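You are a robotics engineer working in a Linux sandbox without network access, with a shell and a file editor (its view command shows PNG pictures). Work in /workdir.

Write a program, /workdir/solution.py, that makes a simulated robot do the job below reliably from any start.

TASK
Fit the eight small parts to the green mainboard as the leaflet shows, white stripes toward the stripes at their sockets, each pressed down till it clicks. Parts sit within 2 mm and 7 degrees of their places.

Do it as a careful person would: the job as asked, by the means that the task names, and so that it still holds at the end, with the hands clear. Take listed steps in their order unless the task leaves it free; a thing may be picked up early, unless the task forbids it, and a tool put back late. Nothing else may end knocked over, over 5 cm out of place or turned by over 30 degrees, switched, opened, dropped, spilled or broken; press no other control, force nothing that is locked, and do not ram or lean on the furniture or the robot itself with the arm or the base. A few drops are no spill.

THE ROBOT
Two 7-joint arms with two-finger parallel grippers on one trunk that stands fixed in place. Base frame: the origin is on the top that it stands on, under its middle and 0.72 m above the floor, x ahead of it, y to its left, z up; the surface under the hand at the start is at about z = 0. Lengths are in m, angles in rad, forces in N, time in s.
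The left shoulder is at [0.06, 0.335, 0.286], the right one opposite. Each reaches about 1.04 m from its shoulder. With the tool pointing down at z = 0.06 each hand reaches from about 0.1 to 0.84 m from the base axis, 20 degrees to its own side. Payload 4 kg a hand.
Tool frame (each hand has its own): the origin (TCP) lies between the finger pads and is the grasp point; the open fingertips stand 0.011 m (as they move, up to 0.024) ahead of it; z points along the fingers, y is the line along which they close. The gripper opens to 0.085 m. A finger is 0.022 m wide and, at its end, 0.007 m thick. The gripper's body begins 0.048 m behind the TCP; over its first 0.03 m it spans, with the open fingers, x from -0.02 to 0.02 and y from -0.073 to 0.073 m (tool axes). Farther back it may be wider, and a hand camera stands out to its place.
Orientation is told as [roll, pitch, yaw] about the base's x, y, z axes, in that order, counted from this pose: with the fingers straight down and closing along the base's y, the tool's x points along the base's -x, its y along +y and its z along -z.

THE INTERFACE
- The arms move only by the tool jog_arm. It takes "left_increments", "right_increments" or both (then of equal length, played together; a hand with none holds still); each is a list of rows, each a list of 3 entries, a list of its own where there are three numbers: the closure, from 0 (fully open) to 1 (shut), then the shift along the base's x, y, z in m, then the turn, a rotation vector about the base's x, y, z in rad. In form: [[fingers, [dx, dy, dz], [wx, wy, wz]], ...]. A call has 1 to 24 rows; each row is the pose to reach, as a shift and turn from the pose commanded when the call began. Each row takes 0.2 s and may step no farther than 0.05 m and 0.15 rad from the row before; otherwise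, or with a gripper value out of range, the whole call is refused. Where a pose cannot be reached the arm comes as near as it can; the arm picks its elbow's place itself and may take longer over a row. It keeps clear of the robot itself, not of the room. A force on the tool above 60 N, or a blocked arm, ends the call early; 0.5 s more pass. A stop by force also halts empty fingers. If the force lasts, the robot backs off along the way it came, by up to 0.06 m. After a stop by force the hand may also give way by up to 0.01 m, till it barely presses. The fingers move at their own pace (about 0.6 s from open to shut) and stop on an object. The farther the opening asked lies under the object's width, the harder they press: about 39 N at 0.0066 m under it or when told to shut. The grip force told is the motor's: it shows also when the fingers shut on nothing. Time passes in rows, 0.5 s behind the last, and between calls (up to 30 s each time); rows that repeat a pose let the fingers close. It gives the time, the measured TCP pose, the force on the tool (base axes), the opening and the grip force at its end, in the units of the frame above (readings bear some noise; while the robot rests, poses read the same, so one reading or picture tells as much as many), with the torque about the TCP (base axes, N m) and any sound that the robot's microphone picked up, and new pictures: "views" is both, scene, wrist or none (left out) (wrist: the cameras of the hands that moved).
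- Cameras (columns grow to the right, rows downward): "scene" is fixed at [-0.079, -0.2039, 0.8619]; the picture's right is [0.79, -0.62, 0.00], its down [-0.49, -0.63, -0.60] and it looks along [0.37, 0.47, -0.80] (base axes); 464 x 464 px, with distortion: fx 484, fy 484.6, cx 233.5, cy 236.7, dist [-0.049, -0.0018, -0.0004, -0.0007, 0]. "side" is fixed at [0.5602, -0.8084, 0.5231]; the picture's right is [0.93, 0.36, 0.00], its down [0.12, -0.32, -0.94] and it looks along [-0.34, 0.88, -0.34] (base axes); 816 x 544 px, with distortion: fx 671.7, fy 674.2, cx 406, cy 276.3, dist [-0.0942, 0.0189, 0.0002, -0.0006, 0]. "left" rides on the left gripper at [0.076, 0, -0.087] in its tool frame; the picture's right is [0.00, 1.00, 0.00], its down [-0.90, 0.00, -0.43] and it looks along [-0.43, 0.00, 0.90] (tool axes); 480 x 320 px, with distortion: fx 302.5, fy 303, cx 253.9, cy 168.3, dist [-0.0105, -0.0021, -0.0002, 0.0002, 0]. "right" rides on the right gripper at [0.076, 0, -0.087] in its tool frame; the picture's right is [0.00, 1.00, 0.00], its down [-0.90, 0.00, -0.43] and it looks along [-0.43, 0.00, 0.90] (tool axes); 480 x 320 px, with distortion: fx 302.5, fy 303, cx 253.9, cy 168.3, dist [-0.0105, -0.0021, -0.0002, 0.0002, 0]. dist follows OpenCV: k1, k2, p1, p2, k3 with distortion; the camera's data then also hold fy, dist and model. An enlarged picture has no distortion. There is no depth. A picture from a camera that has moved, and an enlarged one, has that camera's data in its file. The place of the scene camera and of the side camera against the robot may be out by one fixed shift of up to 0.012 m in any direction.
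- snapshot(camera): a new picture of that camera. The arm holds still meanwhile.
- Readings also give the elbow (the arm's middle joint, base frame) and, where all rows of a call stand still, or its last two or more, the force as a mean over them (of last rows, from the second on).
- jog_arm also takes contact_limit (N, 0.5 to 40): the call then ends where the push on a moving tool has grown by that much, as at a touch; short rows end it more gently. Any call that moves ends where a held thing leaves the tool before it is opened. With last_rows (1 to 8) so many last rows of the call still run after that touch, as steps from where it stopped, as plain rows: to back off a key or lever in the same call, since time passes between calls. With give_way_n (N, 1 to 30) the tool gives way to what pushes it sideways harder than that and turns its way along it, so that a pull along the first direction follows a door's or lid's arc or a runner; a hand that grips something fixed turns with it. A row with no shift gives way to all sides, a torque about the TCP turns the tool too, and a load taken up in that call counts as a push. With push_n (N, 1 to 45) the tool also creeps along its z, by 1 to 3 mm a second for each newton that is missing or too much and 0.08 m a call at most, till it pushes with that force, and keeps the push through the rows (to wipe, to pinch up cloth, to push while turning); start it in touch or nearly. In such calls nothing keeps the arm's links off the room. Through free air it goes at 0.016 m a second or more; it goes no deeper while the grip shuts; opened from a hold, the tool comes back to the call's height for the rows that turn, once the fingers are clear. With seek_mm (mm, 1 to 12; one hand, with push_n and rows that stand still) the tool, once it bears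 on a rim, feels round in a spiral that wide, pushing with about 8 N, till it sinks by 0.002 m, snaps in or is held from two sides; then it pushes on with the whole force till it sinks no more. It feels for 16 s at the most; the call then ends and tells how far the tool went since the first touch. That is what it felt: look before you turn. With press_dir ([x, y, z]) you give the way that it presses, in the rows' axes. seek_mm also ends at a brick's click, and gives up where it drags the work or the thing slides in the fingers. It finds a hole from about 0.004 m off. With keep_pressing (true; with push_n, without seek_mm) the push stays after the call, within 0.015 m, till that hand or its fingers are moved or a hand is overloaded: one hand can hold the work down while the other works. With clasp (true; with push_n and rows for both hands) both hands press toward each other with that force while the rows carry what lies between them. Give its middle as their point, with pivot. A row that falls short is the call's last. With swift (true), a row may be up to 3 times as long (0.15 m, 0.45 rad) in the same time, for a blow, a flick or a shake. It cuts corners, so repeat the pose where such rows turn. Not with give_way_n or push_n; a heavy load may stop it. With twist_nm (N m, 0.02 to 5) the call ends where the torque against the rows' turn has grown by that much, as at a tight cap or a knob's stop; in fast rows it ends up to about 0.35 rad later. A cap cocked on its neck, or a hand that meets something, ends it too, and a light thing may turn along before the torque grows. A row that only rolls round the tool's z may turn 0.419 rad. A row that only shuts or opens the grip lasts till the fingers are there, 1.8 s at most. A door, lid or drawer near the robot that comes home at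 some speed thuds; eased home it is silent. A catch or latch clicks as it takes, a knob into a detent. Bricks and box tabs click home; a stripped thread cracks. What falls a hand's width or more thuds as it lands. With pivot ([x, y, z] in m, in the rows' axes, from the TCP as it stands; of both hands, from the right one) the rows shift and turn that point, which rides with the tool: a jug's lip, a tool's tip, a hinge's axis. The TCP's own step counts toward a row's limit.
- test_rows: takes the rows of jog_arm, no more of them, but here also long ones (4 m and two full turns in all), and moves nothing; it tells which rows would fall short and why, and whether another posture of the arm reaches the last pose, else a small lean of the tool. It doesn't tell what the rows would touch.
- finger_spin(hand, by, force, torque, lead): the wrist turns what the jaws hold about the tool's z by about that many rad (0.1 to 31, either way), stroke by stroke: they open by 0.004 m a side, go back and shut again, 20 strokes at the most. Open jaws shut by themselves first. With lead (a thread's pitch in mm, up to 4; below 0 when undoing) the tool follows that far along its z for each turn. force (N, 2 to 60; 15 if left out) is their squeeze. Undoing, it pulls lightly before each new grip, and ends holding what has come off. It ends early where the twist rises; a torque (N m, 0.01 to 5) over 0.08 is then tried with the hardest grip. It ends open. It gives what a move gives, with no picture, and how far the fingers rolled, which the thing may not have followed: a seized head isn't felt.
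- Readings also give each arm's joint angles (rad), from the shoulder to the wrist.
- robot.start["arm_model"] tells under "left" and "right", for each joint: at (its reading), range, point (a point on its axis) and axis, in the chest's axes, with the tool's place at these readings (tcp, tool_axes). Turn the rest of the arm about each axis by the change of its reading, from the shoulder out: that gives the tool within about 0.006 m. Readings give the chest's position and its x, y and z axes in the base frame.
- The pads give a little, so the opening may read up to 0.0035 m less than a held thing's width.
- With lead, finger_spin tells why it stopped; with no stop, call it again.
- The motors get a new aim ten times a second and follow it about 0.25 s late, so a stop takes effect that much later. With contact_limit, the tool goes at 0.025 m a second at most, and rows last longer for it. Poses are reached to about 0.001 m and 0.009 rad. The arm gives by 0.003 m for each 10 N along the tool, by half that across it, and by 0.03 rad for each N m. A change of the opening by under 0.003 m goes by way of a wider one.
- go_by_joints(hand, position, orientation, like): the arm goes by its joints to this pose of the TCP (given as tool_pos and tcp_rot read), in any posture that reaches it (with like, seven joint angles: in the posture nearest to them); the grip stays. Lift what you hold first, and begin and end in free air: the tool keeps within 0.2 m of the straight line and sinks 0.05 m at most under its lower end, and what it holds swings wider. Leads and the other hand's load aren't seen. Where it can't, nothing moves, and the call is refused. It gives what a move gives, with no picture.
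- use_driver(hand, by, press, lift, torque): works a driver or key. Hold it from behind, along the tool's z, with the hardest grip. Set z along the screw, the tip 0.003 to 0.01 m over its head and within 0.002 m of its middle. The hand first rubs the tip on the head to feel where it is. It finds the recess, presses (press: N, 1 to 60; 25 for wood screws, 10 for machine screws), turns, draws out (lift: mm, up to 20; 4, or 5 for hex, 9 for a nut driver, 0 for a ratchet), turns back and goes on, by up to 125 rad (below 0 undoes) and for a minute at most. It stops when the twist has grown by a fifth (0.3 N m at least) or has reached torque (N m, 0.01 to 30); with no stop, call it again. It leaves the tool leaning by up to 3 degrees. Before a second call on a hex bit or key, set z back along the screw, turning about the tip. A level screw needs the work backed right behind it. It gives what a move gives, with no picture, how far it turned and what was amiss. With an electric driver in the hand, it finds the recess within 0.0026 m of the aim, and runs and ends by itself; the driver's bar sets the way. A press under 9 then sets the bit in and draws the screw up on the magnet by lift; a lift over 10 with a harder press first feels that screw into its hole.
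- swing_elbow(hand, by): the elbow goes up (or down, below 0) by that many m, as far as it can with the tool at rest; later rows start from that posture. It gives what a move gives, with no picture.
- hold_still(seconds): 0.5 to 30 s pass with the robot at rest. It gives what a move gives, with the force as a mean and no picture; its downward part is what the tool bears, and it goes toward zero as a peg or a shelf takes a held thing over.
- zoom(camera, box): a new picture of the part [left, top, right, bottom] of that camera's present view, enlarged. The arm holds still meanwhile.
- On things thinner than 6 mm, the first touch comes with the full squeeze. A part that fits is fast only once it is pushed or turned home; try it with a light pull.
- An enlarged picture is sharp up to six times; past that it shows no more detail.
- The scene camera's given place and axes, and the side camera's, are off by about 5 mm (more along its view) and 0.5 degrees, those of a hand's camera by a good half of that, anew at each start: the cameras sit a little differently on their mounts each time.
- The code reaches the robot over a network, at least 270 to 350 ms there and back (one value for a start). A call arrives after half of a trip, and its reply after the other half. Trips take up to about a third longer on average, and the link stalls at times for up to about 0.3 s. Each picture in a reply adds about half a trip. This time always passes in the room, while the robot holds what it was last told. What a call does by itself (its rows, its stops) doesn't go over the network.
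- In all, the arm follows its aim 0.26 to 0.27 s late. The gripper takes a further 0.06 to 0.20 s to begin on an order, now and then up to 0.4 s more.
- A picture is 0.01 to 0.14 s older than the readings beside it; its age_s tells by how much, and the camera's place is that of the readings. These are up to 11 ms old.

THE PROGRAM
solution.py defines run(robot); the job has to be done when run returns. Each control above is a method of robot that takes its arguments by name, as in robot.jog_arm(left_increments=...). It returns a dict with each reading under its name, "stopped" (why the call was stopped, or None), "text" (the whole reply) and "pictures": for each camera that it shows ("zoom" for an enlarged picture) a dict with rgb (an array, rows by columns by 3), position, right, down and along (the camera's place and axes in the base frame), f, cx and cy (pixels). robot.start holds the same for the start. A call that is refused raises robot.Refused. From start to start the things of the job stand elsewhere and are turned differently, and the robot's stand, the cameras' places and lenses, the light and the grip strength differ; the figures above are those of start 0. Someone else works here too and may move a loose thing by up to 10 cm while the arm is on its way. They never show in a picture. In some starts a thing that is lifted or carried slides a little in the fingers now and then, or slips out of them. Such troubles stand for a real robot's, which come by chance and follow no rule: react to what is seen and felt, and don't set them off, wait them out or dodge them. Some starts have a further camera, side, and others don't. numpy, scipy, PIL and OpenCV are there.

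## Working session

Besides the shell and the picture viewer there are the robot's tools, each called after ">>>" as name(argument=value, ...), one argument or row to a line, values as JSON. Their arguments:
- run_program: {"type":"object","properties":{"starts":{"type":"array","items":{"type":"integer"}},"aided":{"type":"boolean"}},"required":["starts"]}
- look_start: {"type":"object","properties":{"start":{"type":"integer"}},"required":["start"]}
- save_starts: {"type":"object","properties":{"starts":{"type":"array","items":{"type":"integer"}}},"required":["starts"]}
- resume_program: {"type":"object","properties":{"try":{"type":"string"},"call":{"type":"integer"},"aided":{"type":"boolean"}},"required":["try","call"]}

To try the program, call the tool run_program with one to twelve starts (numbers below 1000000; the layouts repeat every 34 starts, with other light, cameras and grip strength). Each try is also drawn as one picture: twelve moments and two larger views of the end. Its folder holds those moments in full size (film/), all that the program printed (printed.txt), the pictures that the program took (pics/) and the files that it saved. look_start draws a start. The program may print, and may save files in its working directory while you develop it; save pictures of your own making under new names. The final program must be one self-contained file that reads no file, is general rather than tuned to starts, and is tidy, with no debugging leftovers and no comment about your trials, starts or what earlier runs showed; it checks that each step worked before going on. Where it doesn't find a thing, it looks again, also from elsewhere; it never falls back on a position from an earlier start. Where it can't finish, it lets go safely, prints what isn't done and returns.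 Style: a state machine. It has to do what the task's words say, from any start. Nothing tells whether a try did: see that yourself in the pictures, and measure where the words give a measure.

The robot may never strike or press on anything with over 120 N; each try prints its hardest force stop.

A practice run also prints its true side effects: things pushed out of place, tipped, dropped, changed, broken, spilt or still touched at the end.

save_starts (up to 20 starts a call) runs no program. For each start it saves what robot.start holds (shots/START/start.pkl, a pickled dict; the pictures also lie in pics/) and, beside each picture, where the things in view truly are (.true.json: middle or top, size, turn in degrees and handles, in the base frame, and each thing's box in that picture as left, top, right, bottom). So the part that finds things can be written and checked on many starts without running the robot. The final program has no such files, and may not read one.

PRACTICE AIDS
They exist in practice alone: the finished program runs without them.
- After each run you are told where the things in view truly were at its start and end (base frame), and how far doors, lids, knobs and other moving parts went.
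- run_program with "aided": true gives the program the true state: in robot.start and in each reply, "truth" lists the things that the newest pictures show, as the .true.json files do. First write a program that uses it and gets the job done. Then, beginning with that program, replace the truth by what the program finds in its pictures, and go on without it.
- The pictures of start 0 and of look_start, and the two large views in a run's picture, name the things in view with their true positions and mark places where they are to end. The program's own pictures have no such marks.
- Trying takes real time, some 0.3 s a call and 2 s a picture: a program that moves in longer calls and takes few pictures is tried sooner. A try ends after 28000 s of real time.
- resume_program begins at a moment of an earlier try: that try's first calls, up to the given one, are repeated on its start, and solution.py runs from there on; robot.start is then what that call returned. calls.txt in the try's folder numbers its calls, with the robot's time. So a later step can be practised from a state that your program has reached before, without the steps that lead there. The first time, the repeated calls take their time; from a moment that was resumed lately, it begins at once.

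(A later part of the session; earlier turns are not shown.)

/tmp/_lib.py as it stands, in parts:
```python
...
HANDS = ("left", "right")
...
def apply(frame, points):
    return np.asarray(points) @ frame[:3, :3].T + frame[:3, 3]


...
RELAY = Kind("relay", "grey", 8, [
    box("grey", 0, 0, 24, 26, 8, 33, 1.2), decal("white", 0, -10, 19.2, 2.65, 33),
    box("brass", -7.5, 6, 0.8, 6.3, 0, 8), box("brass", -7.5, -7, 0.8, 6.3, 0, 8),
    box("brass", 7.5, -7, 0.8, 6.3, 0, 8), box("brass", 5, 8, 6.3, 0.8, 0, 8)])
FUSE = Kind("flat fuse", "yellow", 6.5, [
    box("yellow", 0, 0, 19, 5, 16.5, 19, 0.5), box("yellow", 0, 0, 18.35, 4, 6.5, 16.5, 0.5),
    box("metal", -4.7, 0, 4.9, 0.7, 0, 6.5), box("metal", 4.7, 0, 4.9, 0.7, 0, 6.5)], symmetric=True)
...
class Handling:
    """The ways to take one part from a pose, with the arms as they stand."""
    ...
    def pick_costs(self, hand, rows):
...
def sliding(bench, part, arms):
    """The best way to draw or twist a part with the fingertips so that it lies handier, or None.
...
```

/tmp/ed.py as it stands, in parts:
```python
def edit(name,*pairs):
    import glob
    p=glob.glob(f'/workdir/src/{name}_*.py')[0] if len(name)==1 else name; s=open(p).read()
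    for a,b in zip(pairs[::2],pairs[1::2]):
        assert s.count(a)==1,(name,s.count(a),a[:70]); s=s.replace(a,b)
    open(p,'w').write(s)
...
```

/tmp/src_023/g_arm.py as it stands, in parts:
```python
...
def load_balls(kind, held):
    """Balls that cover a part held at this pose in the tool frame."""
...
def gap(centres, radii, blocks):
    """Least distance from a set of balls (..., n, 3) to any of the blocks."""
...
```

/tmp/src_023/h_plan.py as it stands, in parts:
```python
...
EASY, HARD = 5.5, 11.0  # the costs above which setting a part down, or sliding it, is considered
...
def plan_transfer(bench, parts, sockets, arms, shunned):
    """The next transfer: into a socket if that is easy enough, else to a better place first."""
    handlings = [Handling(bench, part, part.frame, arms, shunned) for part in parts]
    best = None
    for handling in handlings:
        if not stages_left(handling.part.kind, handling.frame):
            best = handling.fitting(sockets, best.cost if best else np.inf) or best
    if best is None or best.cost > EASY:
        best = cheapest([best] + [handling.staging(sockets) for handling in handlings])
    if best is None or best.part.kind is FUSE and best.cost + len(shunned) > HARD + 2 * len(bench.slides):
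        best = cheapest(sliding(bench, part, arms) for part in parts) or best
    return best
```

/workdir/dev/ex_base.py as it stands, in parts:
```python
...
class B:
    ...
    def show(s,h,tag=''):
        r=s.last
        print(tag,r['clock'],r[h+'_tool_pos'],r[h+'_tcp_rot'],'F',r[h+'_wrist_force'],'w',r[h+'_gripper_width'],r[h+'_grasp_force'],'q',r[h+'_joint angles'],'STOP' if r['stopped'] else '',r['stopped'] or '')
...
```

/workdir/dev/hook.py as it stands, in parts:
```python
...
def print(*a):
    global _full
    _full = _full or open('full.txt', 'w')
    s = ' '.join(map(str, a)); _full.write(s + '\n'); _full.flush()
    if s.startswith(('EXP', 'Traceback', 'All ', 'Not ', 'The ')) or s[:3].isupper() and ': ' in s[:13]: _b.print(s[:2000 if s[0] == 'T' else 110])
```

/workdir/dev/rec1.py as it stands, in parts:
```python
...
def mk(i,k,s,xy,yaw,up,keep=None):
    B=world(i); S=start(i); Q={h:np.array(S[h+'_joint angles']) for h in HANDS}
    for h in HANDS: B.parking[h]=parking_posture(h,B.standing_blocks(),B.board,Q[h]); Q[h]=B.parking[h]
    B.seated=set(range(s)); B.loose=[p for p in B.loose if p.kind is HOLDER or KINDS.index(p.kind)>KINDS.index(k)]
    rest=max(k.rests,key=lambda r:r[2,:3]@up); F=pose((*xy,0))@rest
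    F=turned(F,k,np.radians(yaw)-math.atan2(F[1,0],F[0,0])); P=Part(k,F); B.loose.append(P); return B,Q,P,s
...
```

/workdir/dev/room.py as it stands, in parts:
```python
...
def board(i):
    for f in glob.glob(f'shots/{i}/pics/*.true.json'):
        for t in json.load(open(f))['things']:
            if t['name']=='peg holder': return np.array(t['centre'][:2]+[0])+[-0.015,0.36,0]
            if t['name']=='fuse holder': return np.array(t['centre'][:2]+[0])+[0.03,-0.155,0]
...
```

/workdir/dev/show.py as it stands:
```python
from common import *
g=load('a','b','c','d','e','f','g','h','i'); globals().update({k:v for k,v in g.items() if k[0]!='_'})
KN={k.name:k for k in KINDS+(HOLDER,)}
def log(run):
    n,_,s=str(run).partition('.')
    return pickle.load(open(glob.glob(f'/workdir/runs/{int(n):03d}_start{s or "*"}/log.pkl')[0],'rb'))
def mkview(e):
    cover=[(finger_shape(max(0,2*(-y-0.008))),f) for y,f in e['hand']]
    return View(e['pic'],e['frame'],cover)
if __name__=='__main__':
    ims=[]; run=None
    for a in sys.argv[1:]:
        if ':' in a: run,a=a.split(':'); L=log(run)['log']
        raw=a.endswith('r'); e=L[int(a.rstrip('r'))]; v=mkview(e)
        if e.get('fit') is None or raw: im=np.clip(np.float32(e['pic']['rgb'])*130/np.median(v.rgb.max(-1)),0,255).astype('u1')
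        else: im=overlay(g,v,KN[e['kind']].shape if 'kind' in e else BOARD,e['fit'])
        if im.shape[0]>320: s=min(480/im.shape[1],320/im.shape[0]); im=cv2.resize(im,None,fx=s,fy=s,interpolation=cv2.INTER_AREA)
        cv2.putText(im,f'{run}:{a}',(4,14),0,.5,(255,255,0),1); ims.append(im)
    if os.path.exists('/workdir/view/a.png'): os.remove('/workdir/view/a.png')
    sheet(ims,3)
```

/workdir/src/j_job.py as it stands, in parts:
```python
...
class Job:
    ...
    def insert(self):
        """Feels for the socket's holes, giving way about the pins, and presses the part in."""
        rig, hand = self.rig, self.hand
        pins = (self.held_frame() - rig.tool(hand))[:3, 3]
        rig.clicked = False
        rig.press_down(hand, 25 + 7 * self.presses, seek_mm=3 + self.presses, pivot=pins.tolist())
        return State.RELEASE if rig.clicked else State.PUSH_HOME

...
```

```bash
cd /workdir; cat src/i_rig.py; sed -n 95,179p src/g_arm.py
```

```text
# ---------------------------------------------------------------- the robot

GIVE = 0.00025      # m for each N on the tool


class Setback(Exception):
    """A step did not work."""


class NoRoute(Setback):
    """No free way leads to a posture."""


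class Refusal(Setback):
    """The robot would not make a move."""


def finger_shape(opening):
    """The fingers as the hand's camera sees them; they leave the edges of a held part free."""
    pad, tip = opening / 2 / MM, tip_reach(opening) / MM
    boxes = []
    for side in (-1, 1):
        boxes += [box("hand", 0, side * (pad + 4.5), 22, 7, tip - 40, tip - 0.5),
                  box("hand", 0, side * (pad + 10), 18, 9, tip - 40, tip - 3),
                  box("hand", 0, side * (pad + 22), 36, 42, -70, tip - 34)]
    return Shape(boxes, 100)


class Rig:
    """The robot's controls and cameras in terms of poses."""

    def __init__(self, robot):
        self.robot, self.reading = robot, robot.start
        self.aim = {hand: self.tool(hand) for hand in HANDS}
        self.closure = dict.fromkeys(HANDS, 0.0)
        self.clicked = False    # set by every click that is heard
        self.pictures = dict(robot.start["pictures"])
        self.fixed_cameras = [name for name in ("scene", "side") if name in self.pictures]
        self.mount = dict.fromkeys(HANDS, NOMINAL_MOUNT)
        self.mount.update({name: told_camera(self.pictures[name]) for name in self.fixed_cameras})

    def tool(self, hand):
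        rotation = Rotation.from_euler("xyz", self.reading[f"{hand}_tcp_rot"]).as_matrix()
        return pose(self.reading[f"{hand}_tool_pos"], rotation @ TOOL_DOWN)

    def joints(self, hand):
        return np.array(self.reading[f"{hand}_joint angles"], float)

    def opening(self, hand):
        return float(np.clip(self.reading[f"{hand}_gripper_width"], 0, FULL_OPENING))

    def force(self, hand):
        return np.array(self.reading[f"{hand}_wrist_force"], float)

    def command(self, control, hand, target, /, **arguments):
        """Makes a call that moves a hand to the target; returns why it stopped early, or None."""
        try:
            self.reading = control(**arguments)
        except self.robot.Refused as refusal:
            raise Refusal(f"a move was refused: {refusal}") from refusal
        stopped = self.reading["stopped"]
        self.clicked |= any(word in str(self.reading.get("heard")) for word in ("snap", "click"))
        distance, angle = apart(self.tool(hand), target)
        self.aim[hand] = self.tool(hand) if stopped or distance > 0.006 or angle > 0.06 else target
        return stopped

    def jog(self, hand, waypoints, pace=0.02, **options):
        """Moves along straight lines through the poses, by at most `pace` a row."""
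        origin = last = self.aim[hand]
        rows = []
        for target in waypoints:
            step = np.r_[target[:3, 3] - last[:3, 3], turn_vector(target @ inverse(last))]
            count = math.ceil(max(np.linalg.norm(step[:3]) / pace, np.linalg.norm(step[3:]) / 0.1, 1))
            count = min(count, 24 // len(waypoints))
            for share in np.arange(1, count + 1) / count:
                frame = nudged(last, share * step, last[:3, 3])
                rows.append([self.closure[hand], (frame[:3, 3] - origin[:3, 3]).tolist(),
                             turn_vector(frame @ inverse(origin)).tolist()])
            last = target
        return self.command(self.robot.jog_arm, hand, last, **{f"{hand}_increments": rows}, **options)

    def set_opening(self, hand, opening):
        self.closure[hand] = float(np.clip(1 - opening / FULL_OPENING, 0, 1))
        self.jog(hand, [self.aim[hand]] * 3)

    def settle(self, hand, target, tolerance):
        """Corrects what is left between the measured pose and the target."""
        for gain in (0.8, 0.6, 0.5):
            tool = self.tool(hand)
            distance, angle = apart(tool, target)
            if distance < tolerance and angle < 0.02:
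                return
            step = gain * np.r_[target[:3, 3] - tool[:3, 3], turn_vector(target @ inverse(tool))]
            if self.jog(hand, [nudged(self.aim[hand], step, self.aim[hand][:3, 3])], contact_limit=6):
                return

    def press_down(self, hand, force, **seek):
        """Presses down, feeling for a hole if told to, and takes the push off again."""
        self.jog(hand, [self.aim[hand]] * (3 if seek else 10), push_n=force, press_dir=[0, 0, -1], **seek)
        if not self.reading["stopped"]:
            self.aim[hand] = shifted(self.tool(hand), -GIVE * self.force(hand))
            self.jog(hand, [self.tool(hand)])

    def go_to(self, hand, joints, halvings=2):
        """Goes by the joints to a posture; a step that is refused is made in smaller ones."""
        tool = forward(hand, joints)[2]
        angles = Rotation.from_matrix(tool[:3, :3] @ TOOL_DOWN).as_euler("xyz")
        try:
            stopped = self.command(self.robot.go_by_joints, hand, tool, hand=hand, position=tool[:3, 3].tolist(),
                                   orientation=angles.tolist(), like=joints.tolist())
        except Refusal:
            if halvings:
                self.go_to(hand, (self.joints(hand) + joints) / 2, halvings - 1)
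                return self.go_to(hand, joints, halvings - 1)
            stopped = self.jog(hand, [tool])
            if not alike(self.tool(hand), tool, 0.01, 0.08):
                raise
        if stopped:
            raise Setback(f"a move was stopped: {stopped}")

    def follow(self, hand, path):
        """Goes through the postures, in steps that keep the tool near its line."""
        for goal in path:
            start = self.joints(hand)
            count = math.ceil(max(swing(start, goal) / 1.1, abs(goal[6] - start[6]) / 2.8, 1))
            for joints in np.linspace(start, goal, count + 1)[1:]:
                self.go_to(hand, joints)

    def view(self, camera, picture=None):
        """A picture of the camera as it stands now; by default its last whole one."""
        picture = picture or self.pictures[camera]
        if camera not in HANDS:
            return View(picture, self.mount[camera])
        tool = self.tool(camera)
        return View(picture, tool @ self.mount[camera], [(finger_shape(self.opening(camera)), tool)])

    def snapshot(self, camera):
        self.pictures[camera] = self.robot.snapshot(camera=camera)["pictures"][camera]
        return self.view(camera)

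    def zoom(self, camera, point, radius):
        """An enlarged picture that shows at least this radius about a point."""
        whole = self.view(camera)
        share = np.clip(2 * radius / whole.pixel_size(point) / whole.size.min(), 1 / 6, 1)
        half = share * whole.size / 2
        centre = np.clip(whole.project(point), half, whole.size - half)
        frame = np.rint(np.r_[centre - half, centre + half]).astype(int).tolist()
        return self.view(camera, self.robot.zoom(camera=camera, box=frame)["pictures"]["zoom"])


    """Balls that cover a part held at this pose in the tool frame."""
    low, high = kind.shape.bounds
    radius = kind.shape.size.min() / 4 + MM
    spans = [np.linspace(a + radius - MM, b - radius + MM, 2 + (b - a > 5 * radius)) for a, b in zip(low, high)]
    centres = apply(held, list(itertools.product(*spans)))
    return np.column_stack([centres, np.full(len(centres), radius)])


def arm_balls(hand, elbow, wrist):
    """Centres (..., n, 3) and radii of balls along the upper arm and the forearm."""
    upper, lower = np.linspace(0.45, 1, 4)[:, None], np.linspace(0.2, 1, 5)[:, None]
    elbow, wrist = elbow[..., None, :], wrist[..., None, :]
    centres = np.concatenate([SHOULDER[hand] + upper * (elbow - SHOULDER[hand]), elbow + lower * (wrist - elbow)], -2)
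    return centres, np.array([0.06, 0.06, 0.062, 0.072, 0.062, 0.058, 0.056, 0.056, 0.06])


def carried(tools, balls):
    """Centres (..., n, 3) of balls that ride with the tool."""
    return balls[:, :3] @ np.swapaxes(tools[..., :3, :3], -1, -2) + tools[..., None, :3, 3]


# ---------------------------------------------------------------- clearance


def block(frame, low, high, rounding=0.0):
    """An obstacle: the box from low to high in a frame, grown by `rounding`."""
    low, high = np.array(low, float), np.array(high, float)
    return inverse(frame @ pose((low + high) / 2)), (high - low) / 2, rounding


def capsule(start, end, radius):
    line = np.subtract(end, start)
    rotation = Rotation.align_vectors([line], [Z])[0].as_matrix()
    return block(pose(start, rotation), (0, 0, 0), (0, 0, np.linalg.norm(line)), radius)


def gap(centres, radii, blocks):
    """Least distance from a set of balls (..., n, 3) to any of the blocks."""
    flat = np.ascontiguousarray(centres.reshape(-1, 3).T)
    nearest = np.full(flat.shape[1], 1.0)
    low, high = flat.min(1), flat.max(1)
    middle, reach = (low + high) / 2, np.linalg.norm(high - low) / 2 + 0.15
    for frame, half, rounding in blocks:
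        if np.linalg.norm(np.maximum(np.abs(apply(frame, middle)) - half, 0)) < reach + rounding:
            beyond = np.abs(frame[:3, :3] @ flat + frame[:3, 3:]) - half[:, None]
            outside = np.maximum(beyond, 0)
            distance = np.sqrt(np.einsum("cn,cn->n", outside, outside)) + np.minimum(beyond.max(0), 0)
            nearest = np.minimum(nearest, distance - rounding)
    return (nearest.reshape(centres.shape[:-1]) - radii).min(-1)


def own_gap(hand, elbow, centres, radii):
    """Least distance from the hand's balls to its own upper arm."""
    line = (elbow - SHOULDER[hand])[..., None, :]
    offset = centres - SHOULDER[hand]
    share = np.clip(np.sum(offset * line, axis=-1, keepdims=True) / UPPER_ARM ** 2, 0, 1)
    return (np.linalg.norm(offset - share * line, axis=-1) - radii - 0.052).min(-1)


def robot_blocks():
    """The table top, the parts of the robot that never move, and a wall that keeps the arms before its mast."""
    blocks = [TABLE, capsule((0, 0, 0), (0, 0, 0.045), 0.054),
              block(pose(), (-0.1, -0.03, 0.08), (0.068, 0.03, 0.116), 0.003),
              capsule((0, 0, 0.12), (-0.16, 0, 0.9), 0.03), capsule((-0.1, -0.05, 0.97), (-0.1, 0.05, 0.97), 0.1),
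              block(pose(), (-1, -0.005, 0), (-0.13, 0.005, 1))]
    for shoulder in SHOULDER.values():
        blocks += [capsule(shoulder * (1, 1, 0), shoulder, 0.048), capsule(shoulder - 0.03 * Z, shoulder, 0.066)]
    return blocks


TABLE = block(pose(), (-3, -3, -1), (3, 3, 0))
ROBOT_BLOCKS = robot_blocks()

# The hands stay near the board: behind it, to its left and to its right stand other things.
BEYOND_WORK_SPACE = (((-2, 0.425, 0), (2, 1, 2)), ((-1.5, -2, 0), (-0.455, 0.02, 2)),
                     ((0.3, -0.08, 0), (0.45, 0.1, 0.04)), ((0.44, -0.15, 0), (1, 0.2, 0.14)),
                     ((0.31, 0.215, 0), (1, 0.43, 0.14)), ((0.31, 0.28, 0), (1, 0.43, 0.275)))


def arm_blocks(hand, joints):
    elbow, wrist, tool = forward(hand, joints)
    return [capsule(SHOULDER[hand], elbow, 0.07), capsule(elbow, wrist, 0.065),
            capsule(wrist, apply(tool, -0.15 * Z), 0.06), block(tool, (-0.06, -0.07, -0.19), (0.09, 0.07, 0.02), 0.01)]
```

View /workdir/view/a.png

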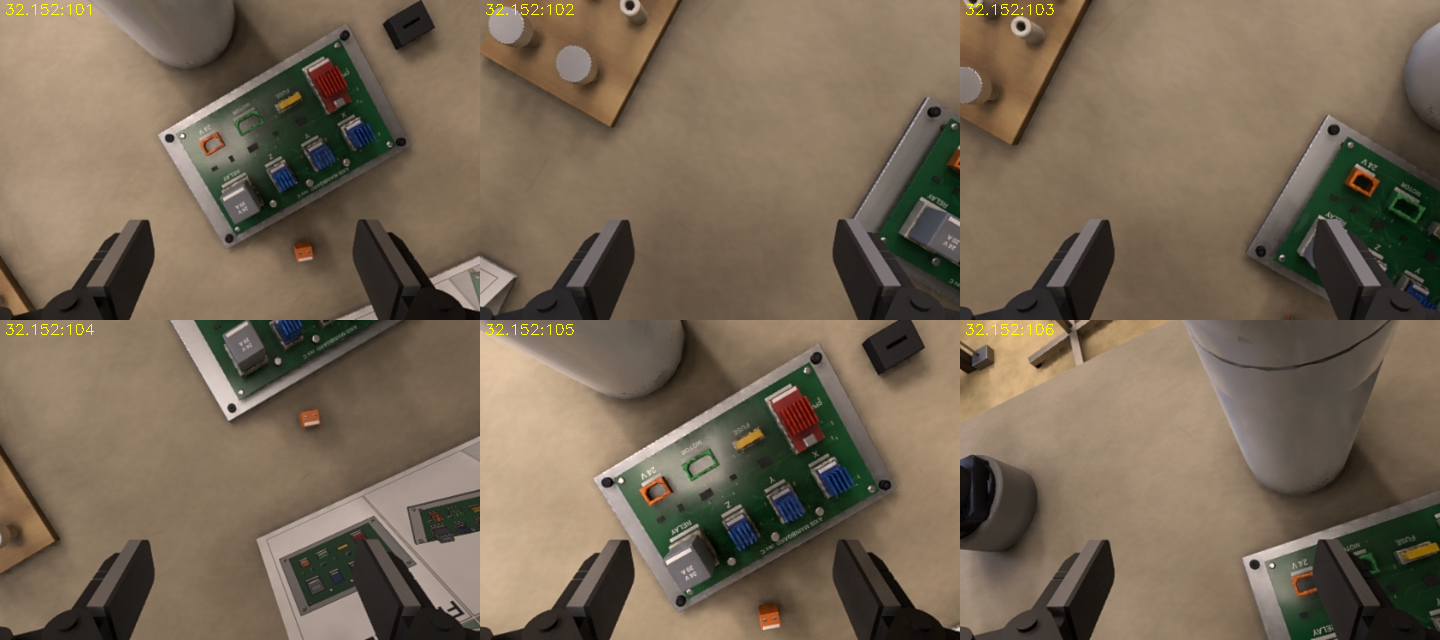

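View /workdir/runs/032_start152/film.png

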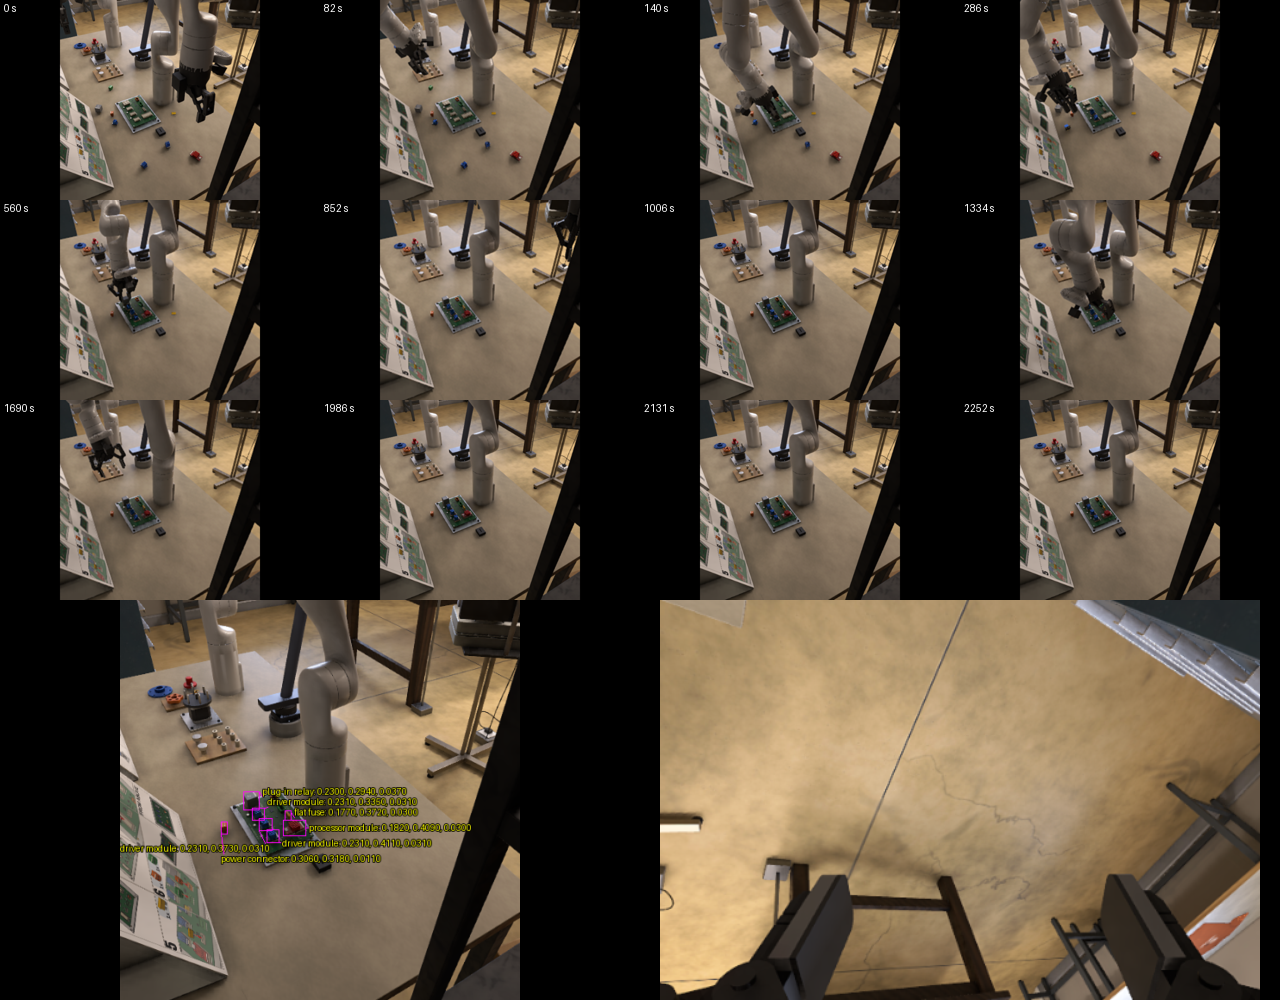

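```bash
cd /workdir; cat dev/exp_resume.py; cat dev/exp.sh; grep -n -B1 -A3 "EXP drop relay" runs/032_start156/full.txt | cut -c1-140; awk '$0 ~ /^ *(2[0-9][0-9])[^0-9]/' runs/032_start156/calls.txt | cut -c1-110 | sed -n 30,90p
```

```text
# ======== practice only: goes on from a moment of an earlier try
_ji = Job.__init__
def _job_init(self, robot):
    for cam in ('scene', 'side', 'left', 'right'):
        try: robot.start['pictures'][cam] = robot.snapshot(camera=cam)['pictures'][cam]
        except Exception as e: print('no camera', cam)
    _ji(self, robot); self.bench.seated = set(range(_DONE)); self.strayed = {SOCKETS[_DONE][0]}; self.surveyed = True
Job.__init__ = _job_init
_os = Job.open_sockets
Job.open_sockets = lambda self, kind=None: [s for s in _os(self, kind) if s <= _DONE]
MOST_SETBACKS = 14
#!/bin/sh
cd /workdir; cat src/*.py dev/hook.py dev/$1 > solution.py; echo "$2" >> solution.py
cat >> solution.py <<'F'
import builtins as _b
_full = open('full.txt', 'w') if __name__ != 'solution' or True else None
def print(*a):
    s = ' '.join(map(str, a)); _full.write(s + '\n'); _full.flush()
    if s.startswith(('EXP', 'Traceback')) or s[:3].isupper() and ':' in s[:12]: _b.print(s[:230])
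F
173-CARRY t474.2 cpu54
174:EXP drop relay share 0.31 at [238. 455. 116.] over board True
175-CARRY: induced drop
176-RECOVER t479.3 cpu54
177-CHOOSE t481.1 cpu54
229 544.9 s zoom
230 547.0 s snapshot
231 549.9 s jog_arm
232 550.9 s jog_arm
233 551.9 s jog_arm
234 552.9 s jog_arm
235 554.1 s jog_arm
236 555.1 s jog_arm
237 560.6 s jog_arm
238 561.6 s jog_arm
239 562.6 s jog_arm
240 563.6 s jog_arm
241 564.6 s jog_arm
242 565.6 s jog_arm
243 572.9 s go_by_joints
244 574.7 s jog_arm
245 575.0 s snapshot
246 575.6 s zoom
247 580.4 s jog_arm
248 583.0 s go_by_joints
249 583.3 s zoom
250 584.8 s snapshot
251 585.5 s zoom
252 588.0 s go_by_joints
253 590.0 s jog_arm
254 590.3 s snapshot
255 591.0 s zoom
256 594.9 s go_by_joints
257 595.2 s snapshot
258 595.8 s zoom
259 599.4 s zoom
260 602.2 s zoom
261 609.4 s go_by_joints
262 609.7 s snapshot
263 612.7 s go_by_joints
264 613.0 s snapshot
265 615.4 s go_by_joints
266 615.7 s snapshot
267 616.4 s zoom
268 619.9 s zoom
269 623.7 s zoom
270 626.8 s zoom
271 630.1 s zoom
272 633.5 s zoom
273 639.5 s go_by_joints
274 639.8 s snapshot
275 640.5 s zoom
276 644.4 s zoom
277 649.1 s go_by_joints
278 649.4 s snapshot
279 652.0 s go_by_joints
280 652.3 s snapshot
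281 653.0 s zoom
282 658.2 s go_by_joints
283 658.5 s snapshot
284 659.2 s zoom
285 662.8 s zoom
286 666.4 s zoom
287 670.4 s zoom
288 674.3 s zoom
289 677.9 s zoom
```

```bash
cd /workdir; export OMP_NUM_THREADS=1 OPENBLAS_NUM_THREADS=1; cp -r src /tmp/src_032; python3 - <<'E'
import sys; sys.path.insert(0,'dev'); from ed import *
edit('h', """    if best is None or best.part.kind is FUSE and best.cost + len(shunned) > HARD + 2 * len(bench.slides):
""", """    awkward = parts[0].kind is FUSE or len(shunned) > 2
    if best is None or awkward and best.cost + len(shunned) > HARD + 2 * len(bench.slides):
""")
E
dev/exp.sh exp_resume.py "_DONE = 4; MOST_SETBACKS = 24"; tail -5 src/h_plan.py
```

```text
    awkward = parts[0].kind is FUSE or len(shunned) > 2
    if best is None or awkward and best.cost + len(shunned) > HARD + 2 * len(bench.slides):
        best = cheapest(sliding(bench, part, arms) for part in parts) or best
    return best
```

>>> resume_program(
  try="032_start156",
  call=242,
)

```text
start 156: the program ran to its end; ended at 1951 s after 531 calls; force stops 0; side effects: none; picture: runs/033_start156/film.png
truly, at the start (base frame, m): driver module middle [0.023, 0.558, 0.012], turned -111.0 degrees; driver module middle [0.311, 0.418, 0.012], turned 5.0 degrees; driver module middle [0.348, 0.698, 0.012], turned -93.0 degrees; processor module middle [0.235, 0.73, 0.01], turned -176.0 degrees; plug-in relay middle [0.219, 0.406, 0.017], turned -128.0 degrees; flat fuse middle [0.148, 0.782, 0.002], turned 85.0 degrees; motor connector middle [0.279, 0.693, 0.011], turned -132.0 degrees; power connector middle [0.326, 0.583, 0.011], turned 52.0 degrees; reducer leaflet middle [0.529, 0.025, 0.133], turned -90.0 degrees; thumb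 nut middle [0.255, 0.164, 0.022], turned -90.0 degrees; thumb nut middle [0.255, 0.216, 0.022], turned -90.0 degrees; ring roller middle [0.201, 0.152, 0.019], turned -90.0 degrees; ring roller middle [0.201, 0.19, 0.019], turned -90.0 degrees; peg holder middle [0.215, 0.19, 0.008], turned -90.0 degrees; lobed disc middle [0.247, -0.113, 0.022], turned -75.0 degrees; ring roller middle [0.163, 0.152, 0.019], turned -90.0 degrees
truly, at the end (base frame, m): driver module middle [0.231, 0.573, 0.031], turned -91.0 degrees; driver module middle [0.231, 0.535, 0.031], turned -90.0 degrees; driver module middle [0.231, 0.611, 0.031], turned -90.0 degrees; processor module middle [0.182, 0.609, 0.03], turned -90.0 degrees; plug-in relay middle [0.111, 0.293, 0.013], turned -83.0 degrees; flat fuse middle [0.148, 0.782, 0.002], turned 85.0 degrees; motor connector middle [0.279, 0.693, 0.011], turned -132.0 degrees; power connector middle [0.326, 0.583, 0.011], turned 52.0 degrees
SURVEY: no relay was found
GRASP: the hand does not get to its place
REACH: the relay is no longer where it was
SURVEY: no relay was found
GRASP: the hand does not get to its place
REACH: the relay is no longer where it was
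SURVEY: no relay was found
GRASP: the hand does not get to its place
REACH: the relay is no longer where it was
SURVEY: no relay was found
GRASP: the hand does not get to its place
REACH: the relay is no longer where it was
SURVEY: no relay was found
GRASP: the hand does not get to its place
REACH: the relay is no longer where it was
```

```bash
cd /workdir; grep -E "plan_transfer|relay at \[ ?(9|10|11)[0-9]\. +(28|29|30)" runs/033_start156/full.txt | sed -E 's/ +/ /g; s/\[[0-9.]+s\] //' | cut -c1-170 | head -40; export OMP_NUM_THREADS=1 OPENBLAS_NUM_THREADS=1; python3 dev/show.py 32.156:81r 82 84 90 90r 94; cat dev/rec1.py
```

```text
 locate_part #25 relay at [105. 287. 11.] [0.0] -> c [110.8 293.3 13. ] 3. ] yaw -83.4 tilt 90.0 a 0.28
 locate_part #67 relay at [ 99. 283. 11.] [0.0] -> c [110.3 292.5 13. ] 3. ] yaw -83.2 tilt 90.0 a 0.43
 plan_transfer relay left socket None cost 12.1 (0, 230, 1) tilt 40/40 tip [ 0. 9.6 10.3] goal [ 96.5 780.1 13. ] yaw -90.1 tilt 90.0
 locate_part #69 relay at [110. 292. 13.] [0.0] -> c [110.2 293. 12.9] 2.9] yaw -83.3 tilt 90.0 a 0.50
 locate_part #73 relay at [101. 293. 11.] [0.0] -> c [110.5 292.9 13. ] 3. ] yaw -83.2 tilt 90.0 a 0.38
 plan_transfer relay left socket None cost 12.3 (0, 230, -1) tilt 40/40 tip [ 0. 9.6 10.3] goal [ 63.5 780.1 13. ] yaw 89.9 tilt 90.0
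 locate_part #75 relay at [110. 293. 13.] [0.0] -> c [110.9 293.1 13. ] 3. ] yaw -83.4 tilt 90.0 a 0.23
 locate_part #77 relay at [103. 293. 11.] [0.0] -> c [110.7 292.7 13. ] 3. ] yaw -85.2 tilt 90.0 a 0.18
 locate_part #79 relay at [101. 291. 11.] [0.0] -> c [110.5 293.3 13. ] 3. ] yaw -83.5 tilt 90.0 a 0.27
 locate_part #117 relay at [105. 283. 11.] [0.0] -> c [110.3 292.6 13. ] 3. ] yaw -83.9 tilt 90.0 a 0.41
 plan_transfer relay left socket None cost 12.7 (0, 220, 1) tilt 50/50 tip [ 0. 14.7 12.9] goal [ 96.5 780.1 13. ] yaw -90.1 tilt 90.0
 locate_part #119 relay at [110. 293. 13.] [0.0] -> c [110.2 292.3 13. ] 3. ] yaw -83.4 tilt 90.0 a 0.49
 locate_part #123 relay at [101. 293. 11.] [0.0] -> c [110.4 292.9 13. ] 3. ] yaw -83.2 tilt 90.0 a 0.31
 plan_transfer relay left socket None cost 12.8 (0, 220, -1) tilt 50/50 tip [ 0. 13.9 12.3] goal [ 63.5 780.1 13. ] yaw 89.9 tilt 90.0
 locate_part #125 relay at [110. 293. 13.] [0.0] -> c [111.1 293.1 13. ] 3. ] yaw -83.2 tilt 90.0 a 0.25
 locate_part #127 relay at [103. 291. 11.] [0.0] -> c [110.8 293.9 13. ] 13. ] yaw 96.6 tilt 90.0 a 0.21
 locate_part #129 relay at [101. 293. 11.] [0.0] -> c [110.9 293.5 13. ] 3. ] yaw -84.8 tilt 90.0 a 0.25
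 locate_part #191 relay at [ 95. 283. 11.] [0.0] -> c [109.7 292.6 13. ] 3. ] yaw -84.6 tilt 90.0 a 0.42
 plan_transfer relay left socket None cost 12.1 (0, 230, 1) tilt 40/40 tip [ 0. 9.6 10.3] goal [ 96.9 780.1 13. ] yaw -90.1 tilt 90.0
 locate_part #193 relay at [110. 293. 13.] [0.0] -> c [110.6 293.3 12.9] 2.9] yaw -83.3 tilt 90.0 a 0.46
 locate_part #197 relay at [103. 293. 11.] [0.0] -> c [110.5 292.6 13. ] 3. ] yaw -83.3 tilt 90.0 a 0.40
 plan_transfer relay left socket None cost 12.3 (0, 230, -1) tilt 40/40 tip [ 0. 9.6 10.3] goal [ 63.8 780.2 13. ] yaw 89.9 tilt 90.0
 locate_part #199 relay at [111. 293. 13.] [0.0] -> c [110.4 292.9 13. ] 3. ] yaw -83.5 tilt 90.0 a 0.19
 locate_part #201 relay at [101. 293. 11.] [0.0] -> c [106.7 292.4 13. ] 13. ] yaw 96.7 tilt 90.0 a 0.15
 locate_part #203 relay at [101. 293. 11.] [0.0] -> c [110.4 293.8 13. ] 3. ] yaw -83.8 tilt 90.0 a 0.27
 locate_part #239 relay at [105. 283. 11.] [0.0] -> c [109.9 292.6 13. ] 3. ] yaw -83.8 tilt 90.0 a 0.41
 plan_transfer relay left socket None cost 12.8 (0, 220, 1) tilt 50/50 tip [ 0. 13.9 12.3] goal [ 96.9 780.1 13. ] yaw -90.1 tilt 90.0
 locate_part #241 relay at [110. 293. 13.] [0.0] -> c [109.4 292.6 13. ] 3. ] yaw -83.2 tilt 90.0 a 0.53
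 locate_part #245 relay at [101. 293. 11.] [0.0] -> c [110.4 293. 13. ] 3. ] yaw -83.4 tilt 90.0 a 0.30
 plan_transfer relay left socket None cost 12.8 (0, 220, -1) tilt 50/50 tip [ 0. 13.9 12.3] goal [ 63.8 780.2 13. ] yaw 89.9 tilt 90.0
 locate_part #247 relay at [110. 293. 13.] [0.0] -> c [110.3 293.4 13. ] 3. ] yaw -84.8 tilt 90.0 a 0.23
 locate_part #249 relay at [103. 291. 11.] [0.0] -> c [110.4 293.7 13. ] 3. ] yaw -83.3 tilt 90.0 a 0.24
 locate_part #251 relay at [101. 291. 11.] [0.0] -> c [110.1 293.4 13. ] 3. ] yaw -84.8 tilt 90.0 a 0.26
 locate_part #315 relay at [ 95. 283. 11.] [0.0] -> c [110.4 292.6 13. ] 3. ] yaw -84.5 tilt 90.0 a 0.41
 plan_transfer relay left socket None cost 12.0 (0, 230, 1) tilt 40/40 tip [ 0. 9.6 10.3] goal [ 96.2 779.7 13. ] yaw -89.9 tilt 90.0
 locate_part #317 relay at [110. 293. 13.] [0.0] -> c [110.6 293. 13. ] 3. ] yaw -83.5 tilt 90.0 a 0.43
 locate_part #321 relay at [101. 293. 11.] [0.0] -> c [110.4 292.8 13. ] 3. ] yaw -83.2 tilt 90.0 a 0.40
 plan_transfer relay left socket None cost 12.4 (0, 230, -1) tilt 40/40 tip [ 0. 9.6 10.3] goal [ 63.2 779.7 13. ] yaw 90.1 tilt 90.0
 locate_part #323 relay at [110. 293. 13.] [0.0] -> c [110.3 292.8 13. ] 3. ] yaw -83.2 tilt 90.0 a 0.18
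 locate_part #325 relay at [101. 293. 11.] [0.0] -> c [ 98.8 291.4 13. ] 13. ] yaw 97.2 tilt 90.0 a 0.13
from rec0 import *
def mk(i,k,s,xy,yaw,up,keep=None):
    B=world(i); S=start(i); Q={h:np.array(S[h+'_joint angles']) for h in HANDS}
    for h in HANDS: B.parking[h]=parking_posture(h,B.standing_blocks(),B.board,Q[h]); Q[h]=B.parking[h]
    B.seated=set(range(s)); B.loose=[p for p in B.loose if p.kind is HOLDER or KINDS.index(p.kind)>KINDS.index(k)]
    rest=max(k.rests,key=lambda r:r[2,:3]@up); F=pose((*xy,0))@rest
    F=turned(F,k,np.radians(yaw)-math.atan2(F[1,0],F[0,0])); P=Part(k,F); B.loose.append(P); return B,Q,P,s
def settle(k,F):
    rest=max(k.rests,key=lambda r:r[2,:3]@F[2,:3]); c=apply(F,k.shape.centre)
    R=Rotation.align_vectors([Z],[F[:3,:3]@rest[2,:3]])[0].as_matrix()@F[:3,:3]
    p=c-R@k.shape.centre; p[2]=-(k.shape.corners@R[2]).min(); return pose(p,R)
def solve(B,Q,P,s,out=''):
    t=time.time(); ok=False
    for n in range(7):
        m=plan_transfer(B,[P],[s],{h:(Q[h],0) for h in HANDS},[])
        if m is None: break
        ti=lambda F:round(np.degrees(np.arccos(-(F@m.grip.tool)[2,2])))
        out+=f" {m.hand[0]}{'~' if not m.grip.width else 'F' if m.socket is not None else 'S'+str(stages_left(P.kind,m.goal))}[{ti(P.frame)}/{ti(m.goal)}]={m.cost:.0f}"
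        if m.socket is not None: ok=True; break
        P.frame=settle(P.kind,m.goal)
    print('ok  ' if ok else 'FAIL',out,f'{time.time()-t:.0f}s',flush=True); return m
if __name__=='__main__':
  if len(sys.argv)>1:
    for seed in range(int(sys.argv[1]),int(sys.argv[2])):
        i,B,Q,P,s,mode=case(seed); solve(B,Q,P,s,f'{seed} L{i} {mode} {P.kind.name[:3]} {(P.centre[:2]*1000).round()} up{P.frame[2,:3].round(1)}')
  else:
    solve(*mk(21,DRIVER,2,(.243,-.130),99,(0,.92,-.4)),'55a')
    solve(*mk(21,DRIVER,2,(.2427,-.1468),26,(1,0,0)),'55b')
    solve(*mk(13,MOTOR,6,(.409,.083),135,(0,1,0)),'47a')
    solve(*mk(13,MOTOR,6,(.409,.083),135,(0,-1,0)),'47b')
    solve(*mk(25,FUSE,5,(.151,.347),156,(0,1,0)),'59')
    i,B,Q,P,s,mode=case(1036); solve(B,Q,P,s,'1036')
```

View /workdir/view/a.png

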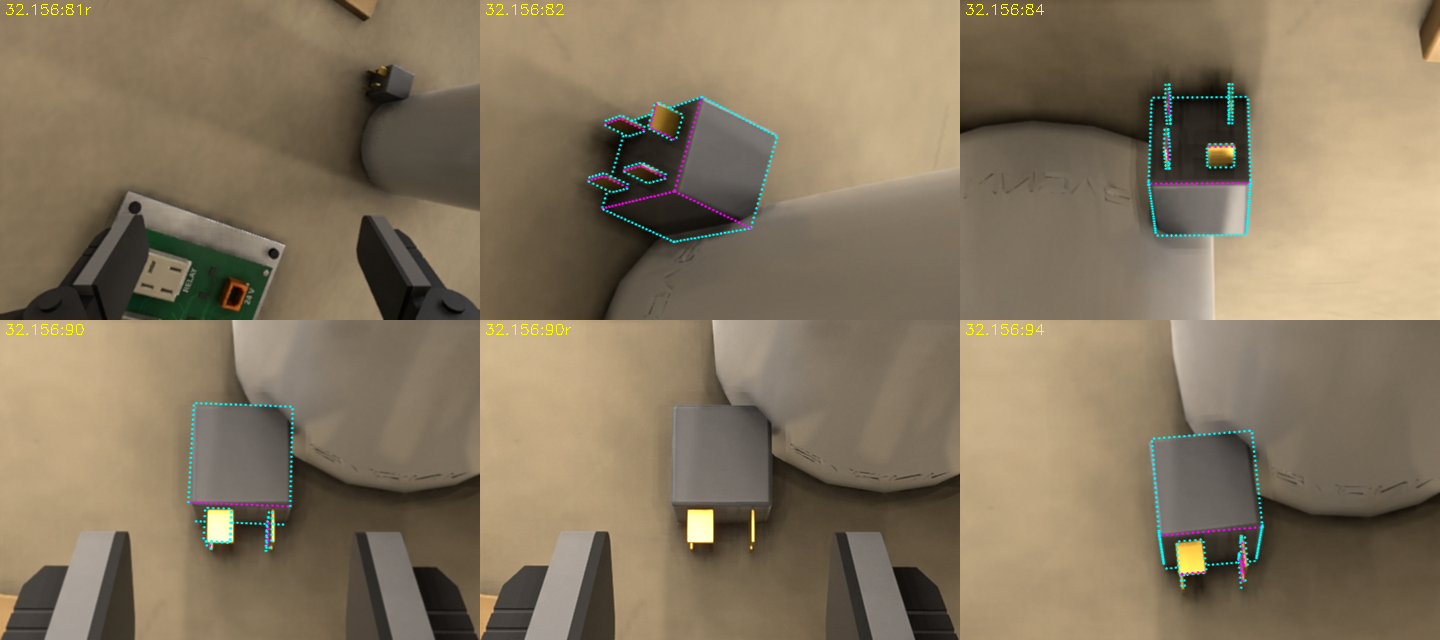

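```bash
cd /workdir; export OMP_NUM_THREADS=1 OPENBLAS_NUM_THREADS=1; cat > dev/rec4.py <<'E'
from rec1 import *
import show
e=show.log('32.156')['log'][84]
B,Q,P,s=mk(156%34,RELAY,4,(.11,.293),-83,(0,1,0)); P.frame=e['fit']
print(P.centre, B.board[:3,3])
arms={h:(Q[h],0) for h in HANDS}
H=Handling(B,P,P.frame,arms,holds=presses_for); print('presses',len(H.grips))
H2=Handling(B,P,P.frame,arms); print('grips',len(H2.grips), sorted({g.family for g in H2.grips}))
load=load_balls(P.kind,P.frame); print('room',gap(load[:,:3],load[:,3],H.blocks[1:]))
for hand in HANDS:
    if len(H.grips):
        c,j=H.pick_costs(hand,list(range(len(H.grips)))); print(hand,np.isfinite(c).any(1).sum())
t=time.time(); m=sliding(B,P,arms); print(m and (m.hand,m.cost,m.grip.family,apply(m.goal,RELAY.shape.centre)),time.time()-t)
E
python3 dev/rec4.py; sed -n 60,95p src/g_arm.py
```

```text
[0.11  0.293 0.013] [0.205 0.555 0.   ]
presses 0
grips 27 [(0, 220, -1), (0, 220, 1), (0, 230, -1), (0, 230, 1), (0, 240, 1)]
room -0.00420955091181427
None 13.123099088668823
    rest = np.swapaxes(frame @ about(2, q3) @ about(1, q4), -1, -2) @ rotation @ HALF_TURN
    q5 = np.arctan2(BRANCHES * rest[..., 1, 2], BRANCHES * rest[..., 0, 2])
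    q6 = BRANCHES * np.arccos(np.clip(rest[..., 2, 2], -1, 1))
    q7 = np.arctan2(BRANCHES * rest[..., 2, 1], -BRANCHES * rest[..., 2, 0])
    q4 = np.where(length[..., 0] < UPPER_ARM - FOREARM + 0.01, math.pi, q4)
    return np.stack([q1, q2, q3, q4, q5, q6, q7], -1) * SENSE[hand]


def joint_room(joints):
    return np.minimum(JOINT_HIGH - joints, joints - JOINT_LOW).min(-1)


def tip_reach(opening):
    """How far the fingertips stand ahead of the TCP; they swing forward as they shut."""
    return math.sqrt(0.0575 ** 2 - (opening / 2 - 0.0057) ** 2) - 0.0331


@functools.lru_cache(maxsize=200)
def hand_balls(opening, spread=0.0):
    """Balls (x, y, z, radius) that cover the hand, with a margin that grows away from the tips.

    The fingers are covered from this opening to one that is wider by `spread`.
    """
    balls = [(0, 0, -78, 30), (0, 0, -115, 48), (81, 0, -98, 27), (52, 0, -112, 25), (-48, 0, -120, 34),
             (0, 0, -165, 54), (52, 24, -168, 36), (52, -24, -168, 36), (0, 0, -215, 54), (0, 0, -262, 56)]
    for width in {opening, opening + spread}:
        pad, tip = width / 2 / MM, tip_reach(width) / MM
        for side in (-1, 1):
            balls += [(x, side * (pad + out), tip - 2, 2) for x in (-9, 0, 9) for out in (2, 5)]
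            balls += [(x, side * (pad + 6.7), tip - back, 6.7) for x in (-4.5, 4.5) for back in (14, 26)]
            balls += [(0, side * (pad + 14), tip - 46, 21), (0, side * (44 + pad / 4), -68, 25)]
    return np.array(balls) * MM


def load_balls(kind, held):
    """Balls that cover a part held at this pose in the tool frame."""
```

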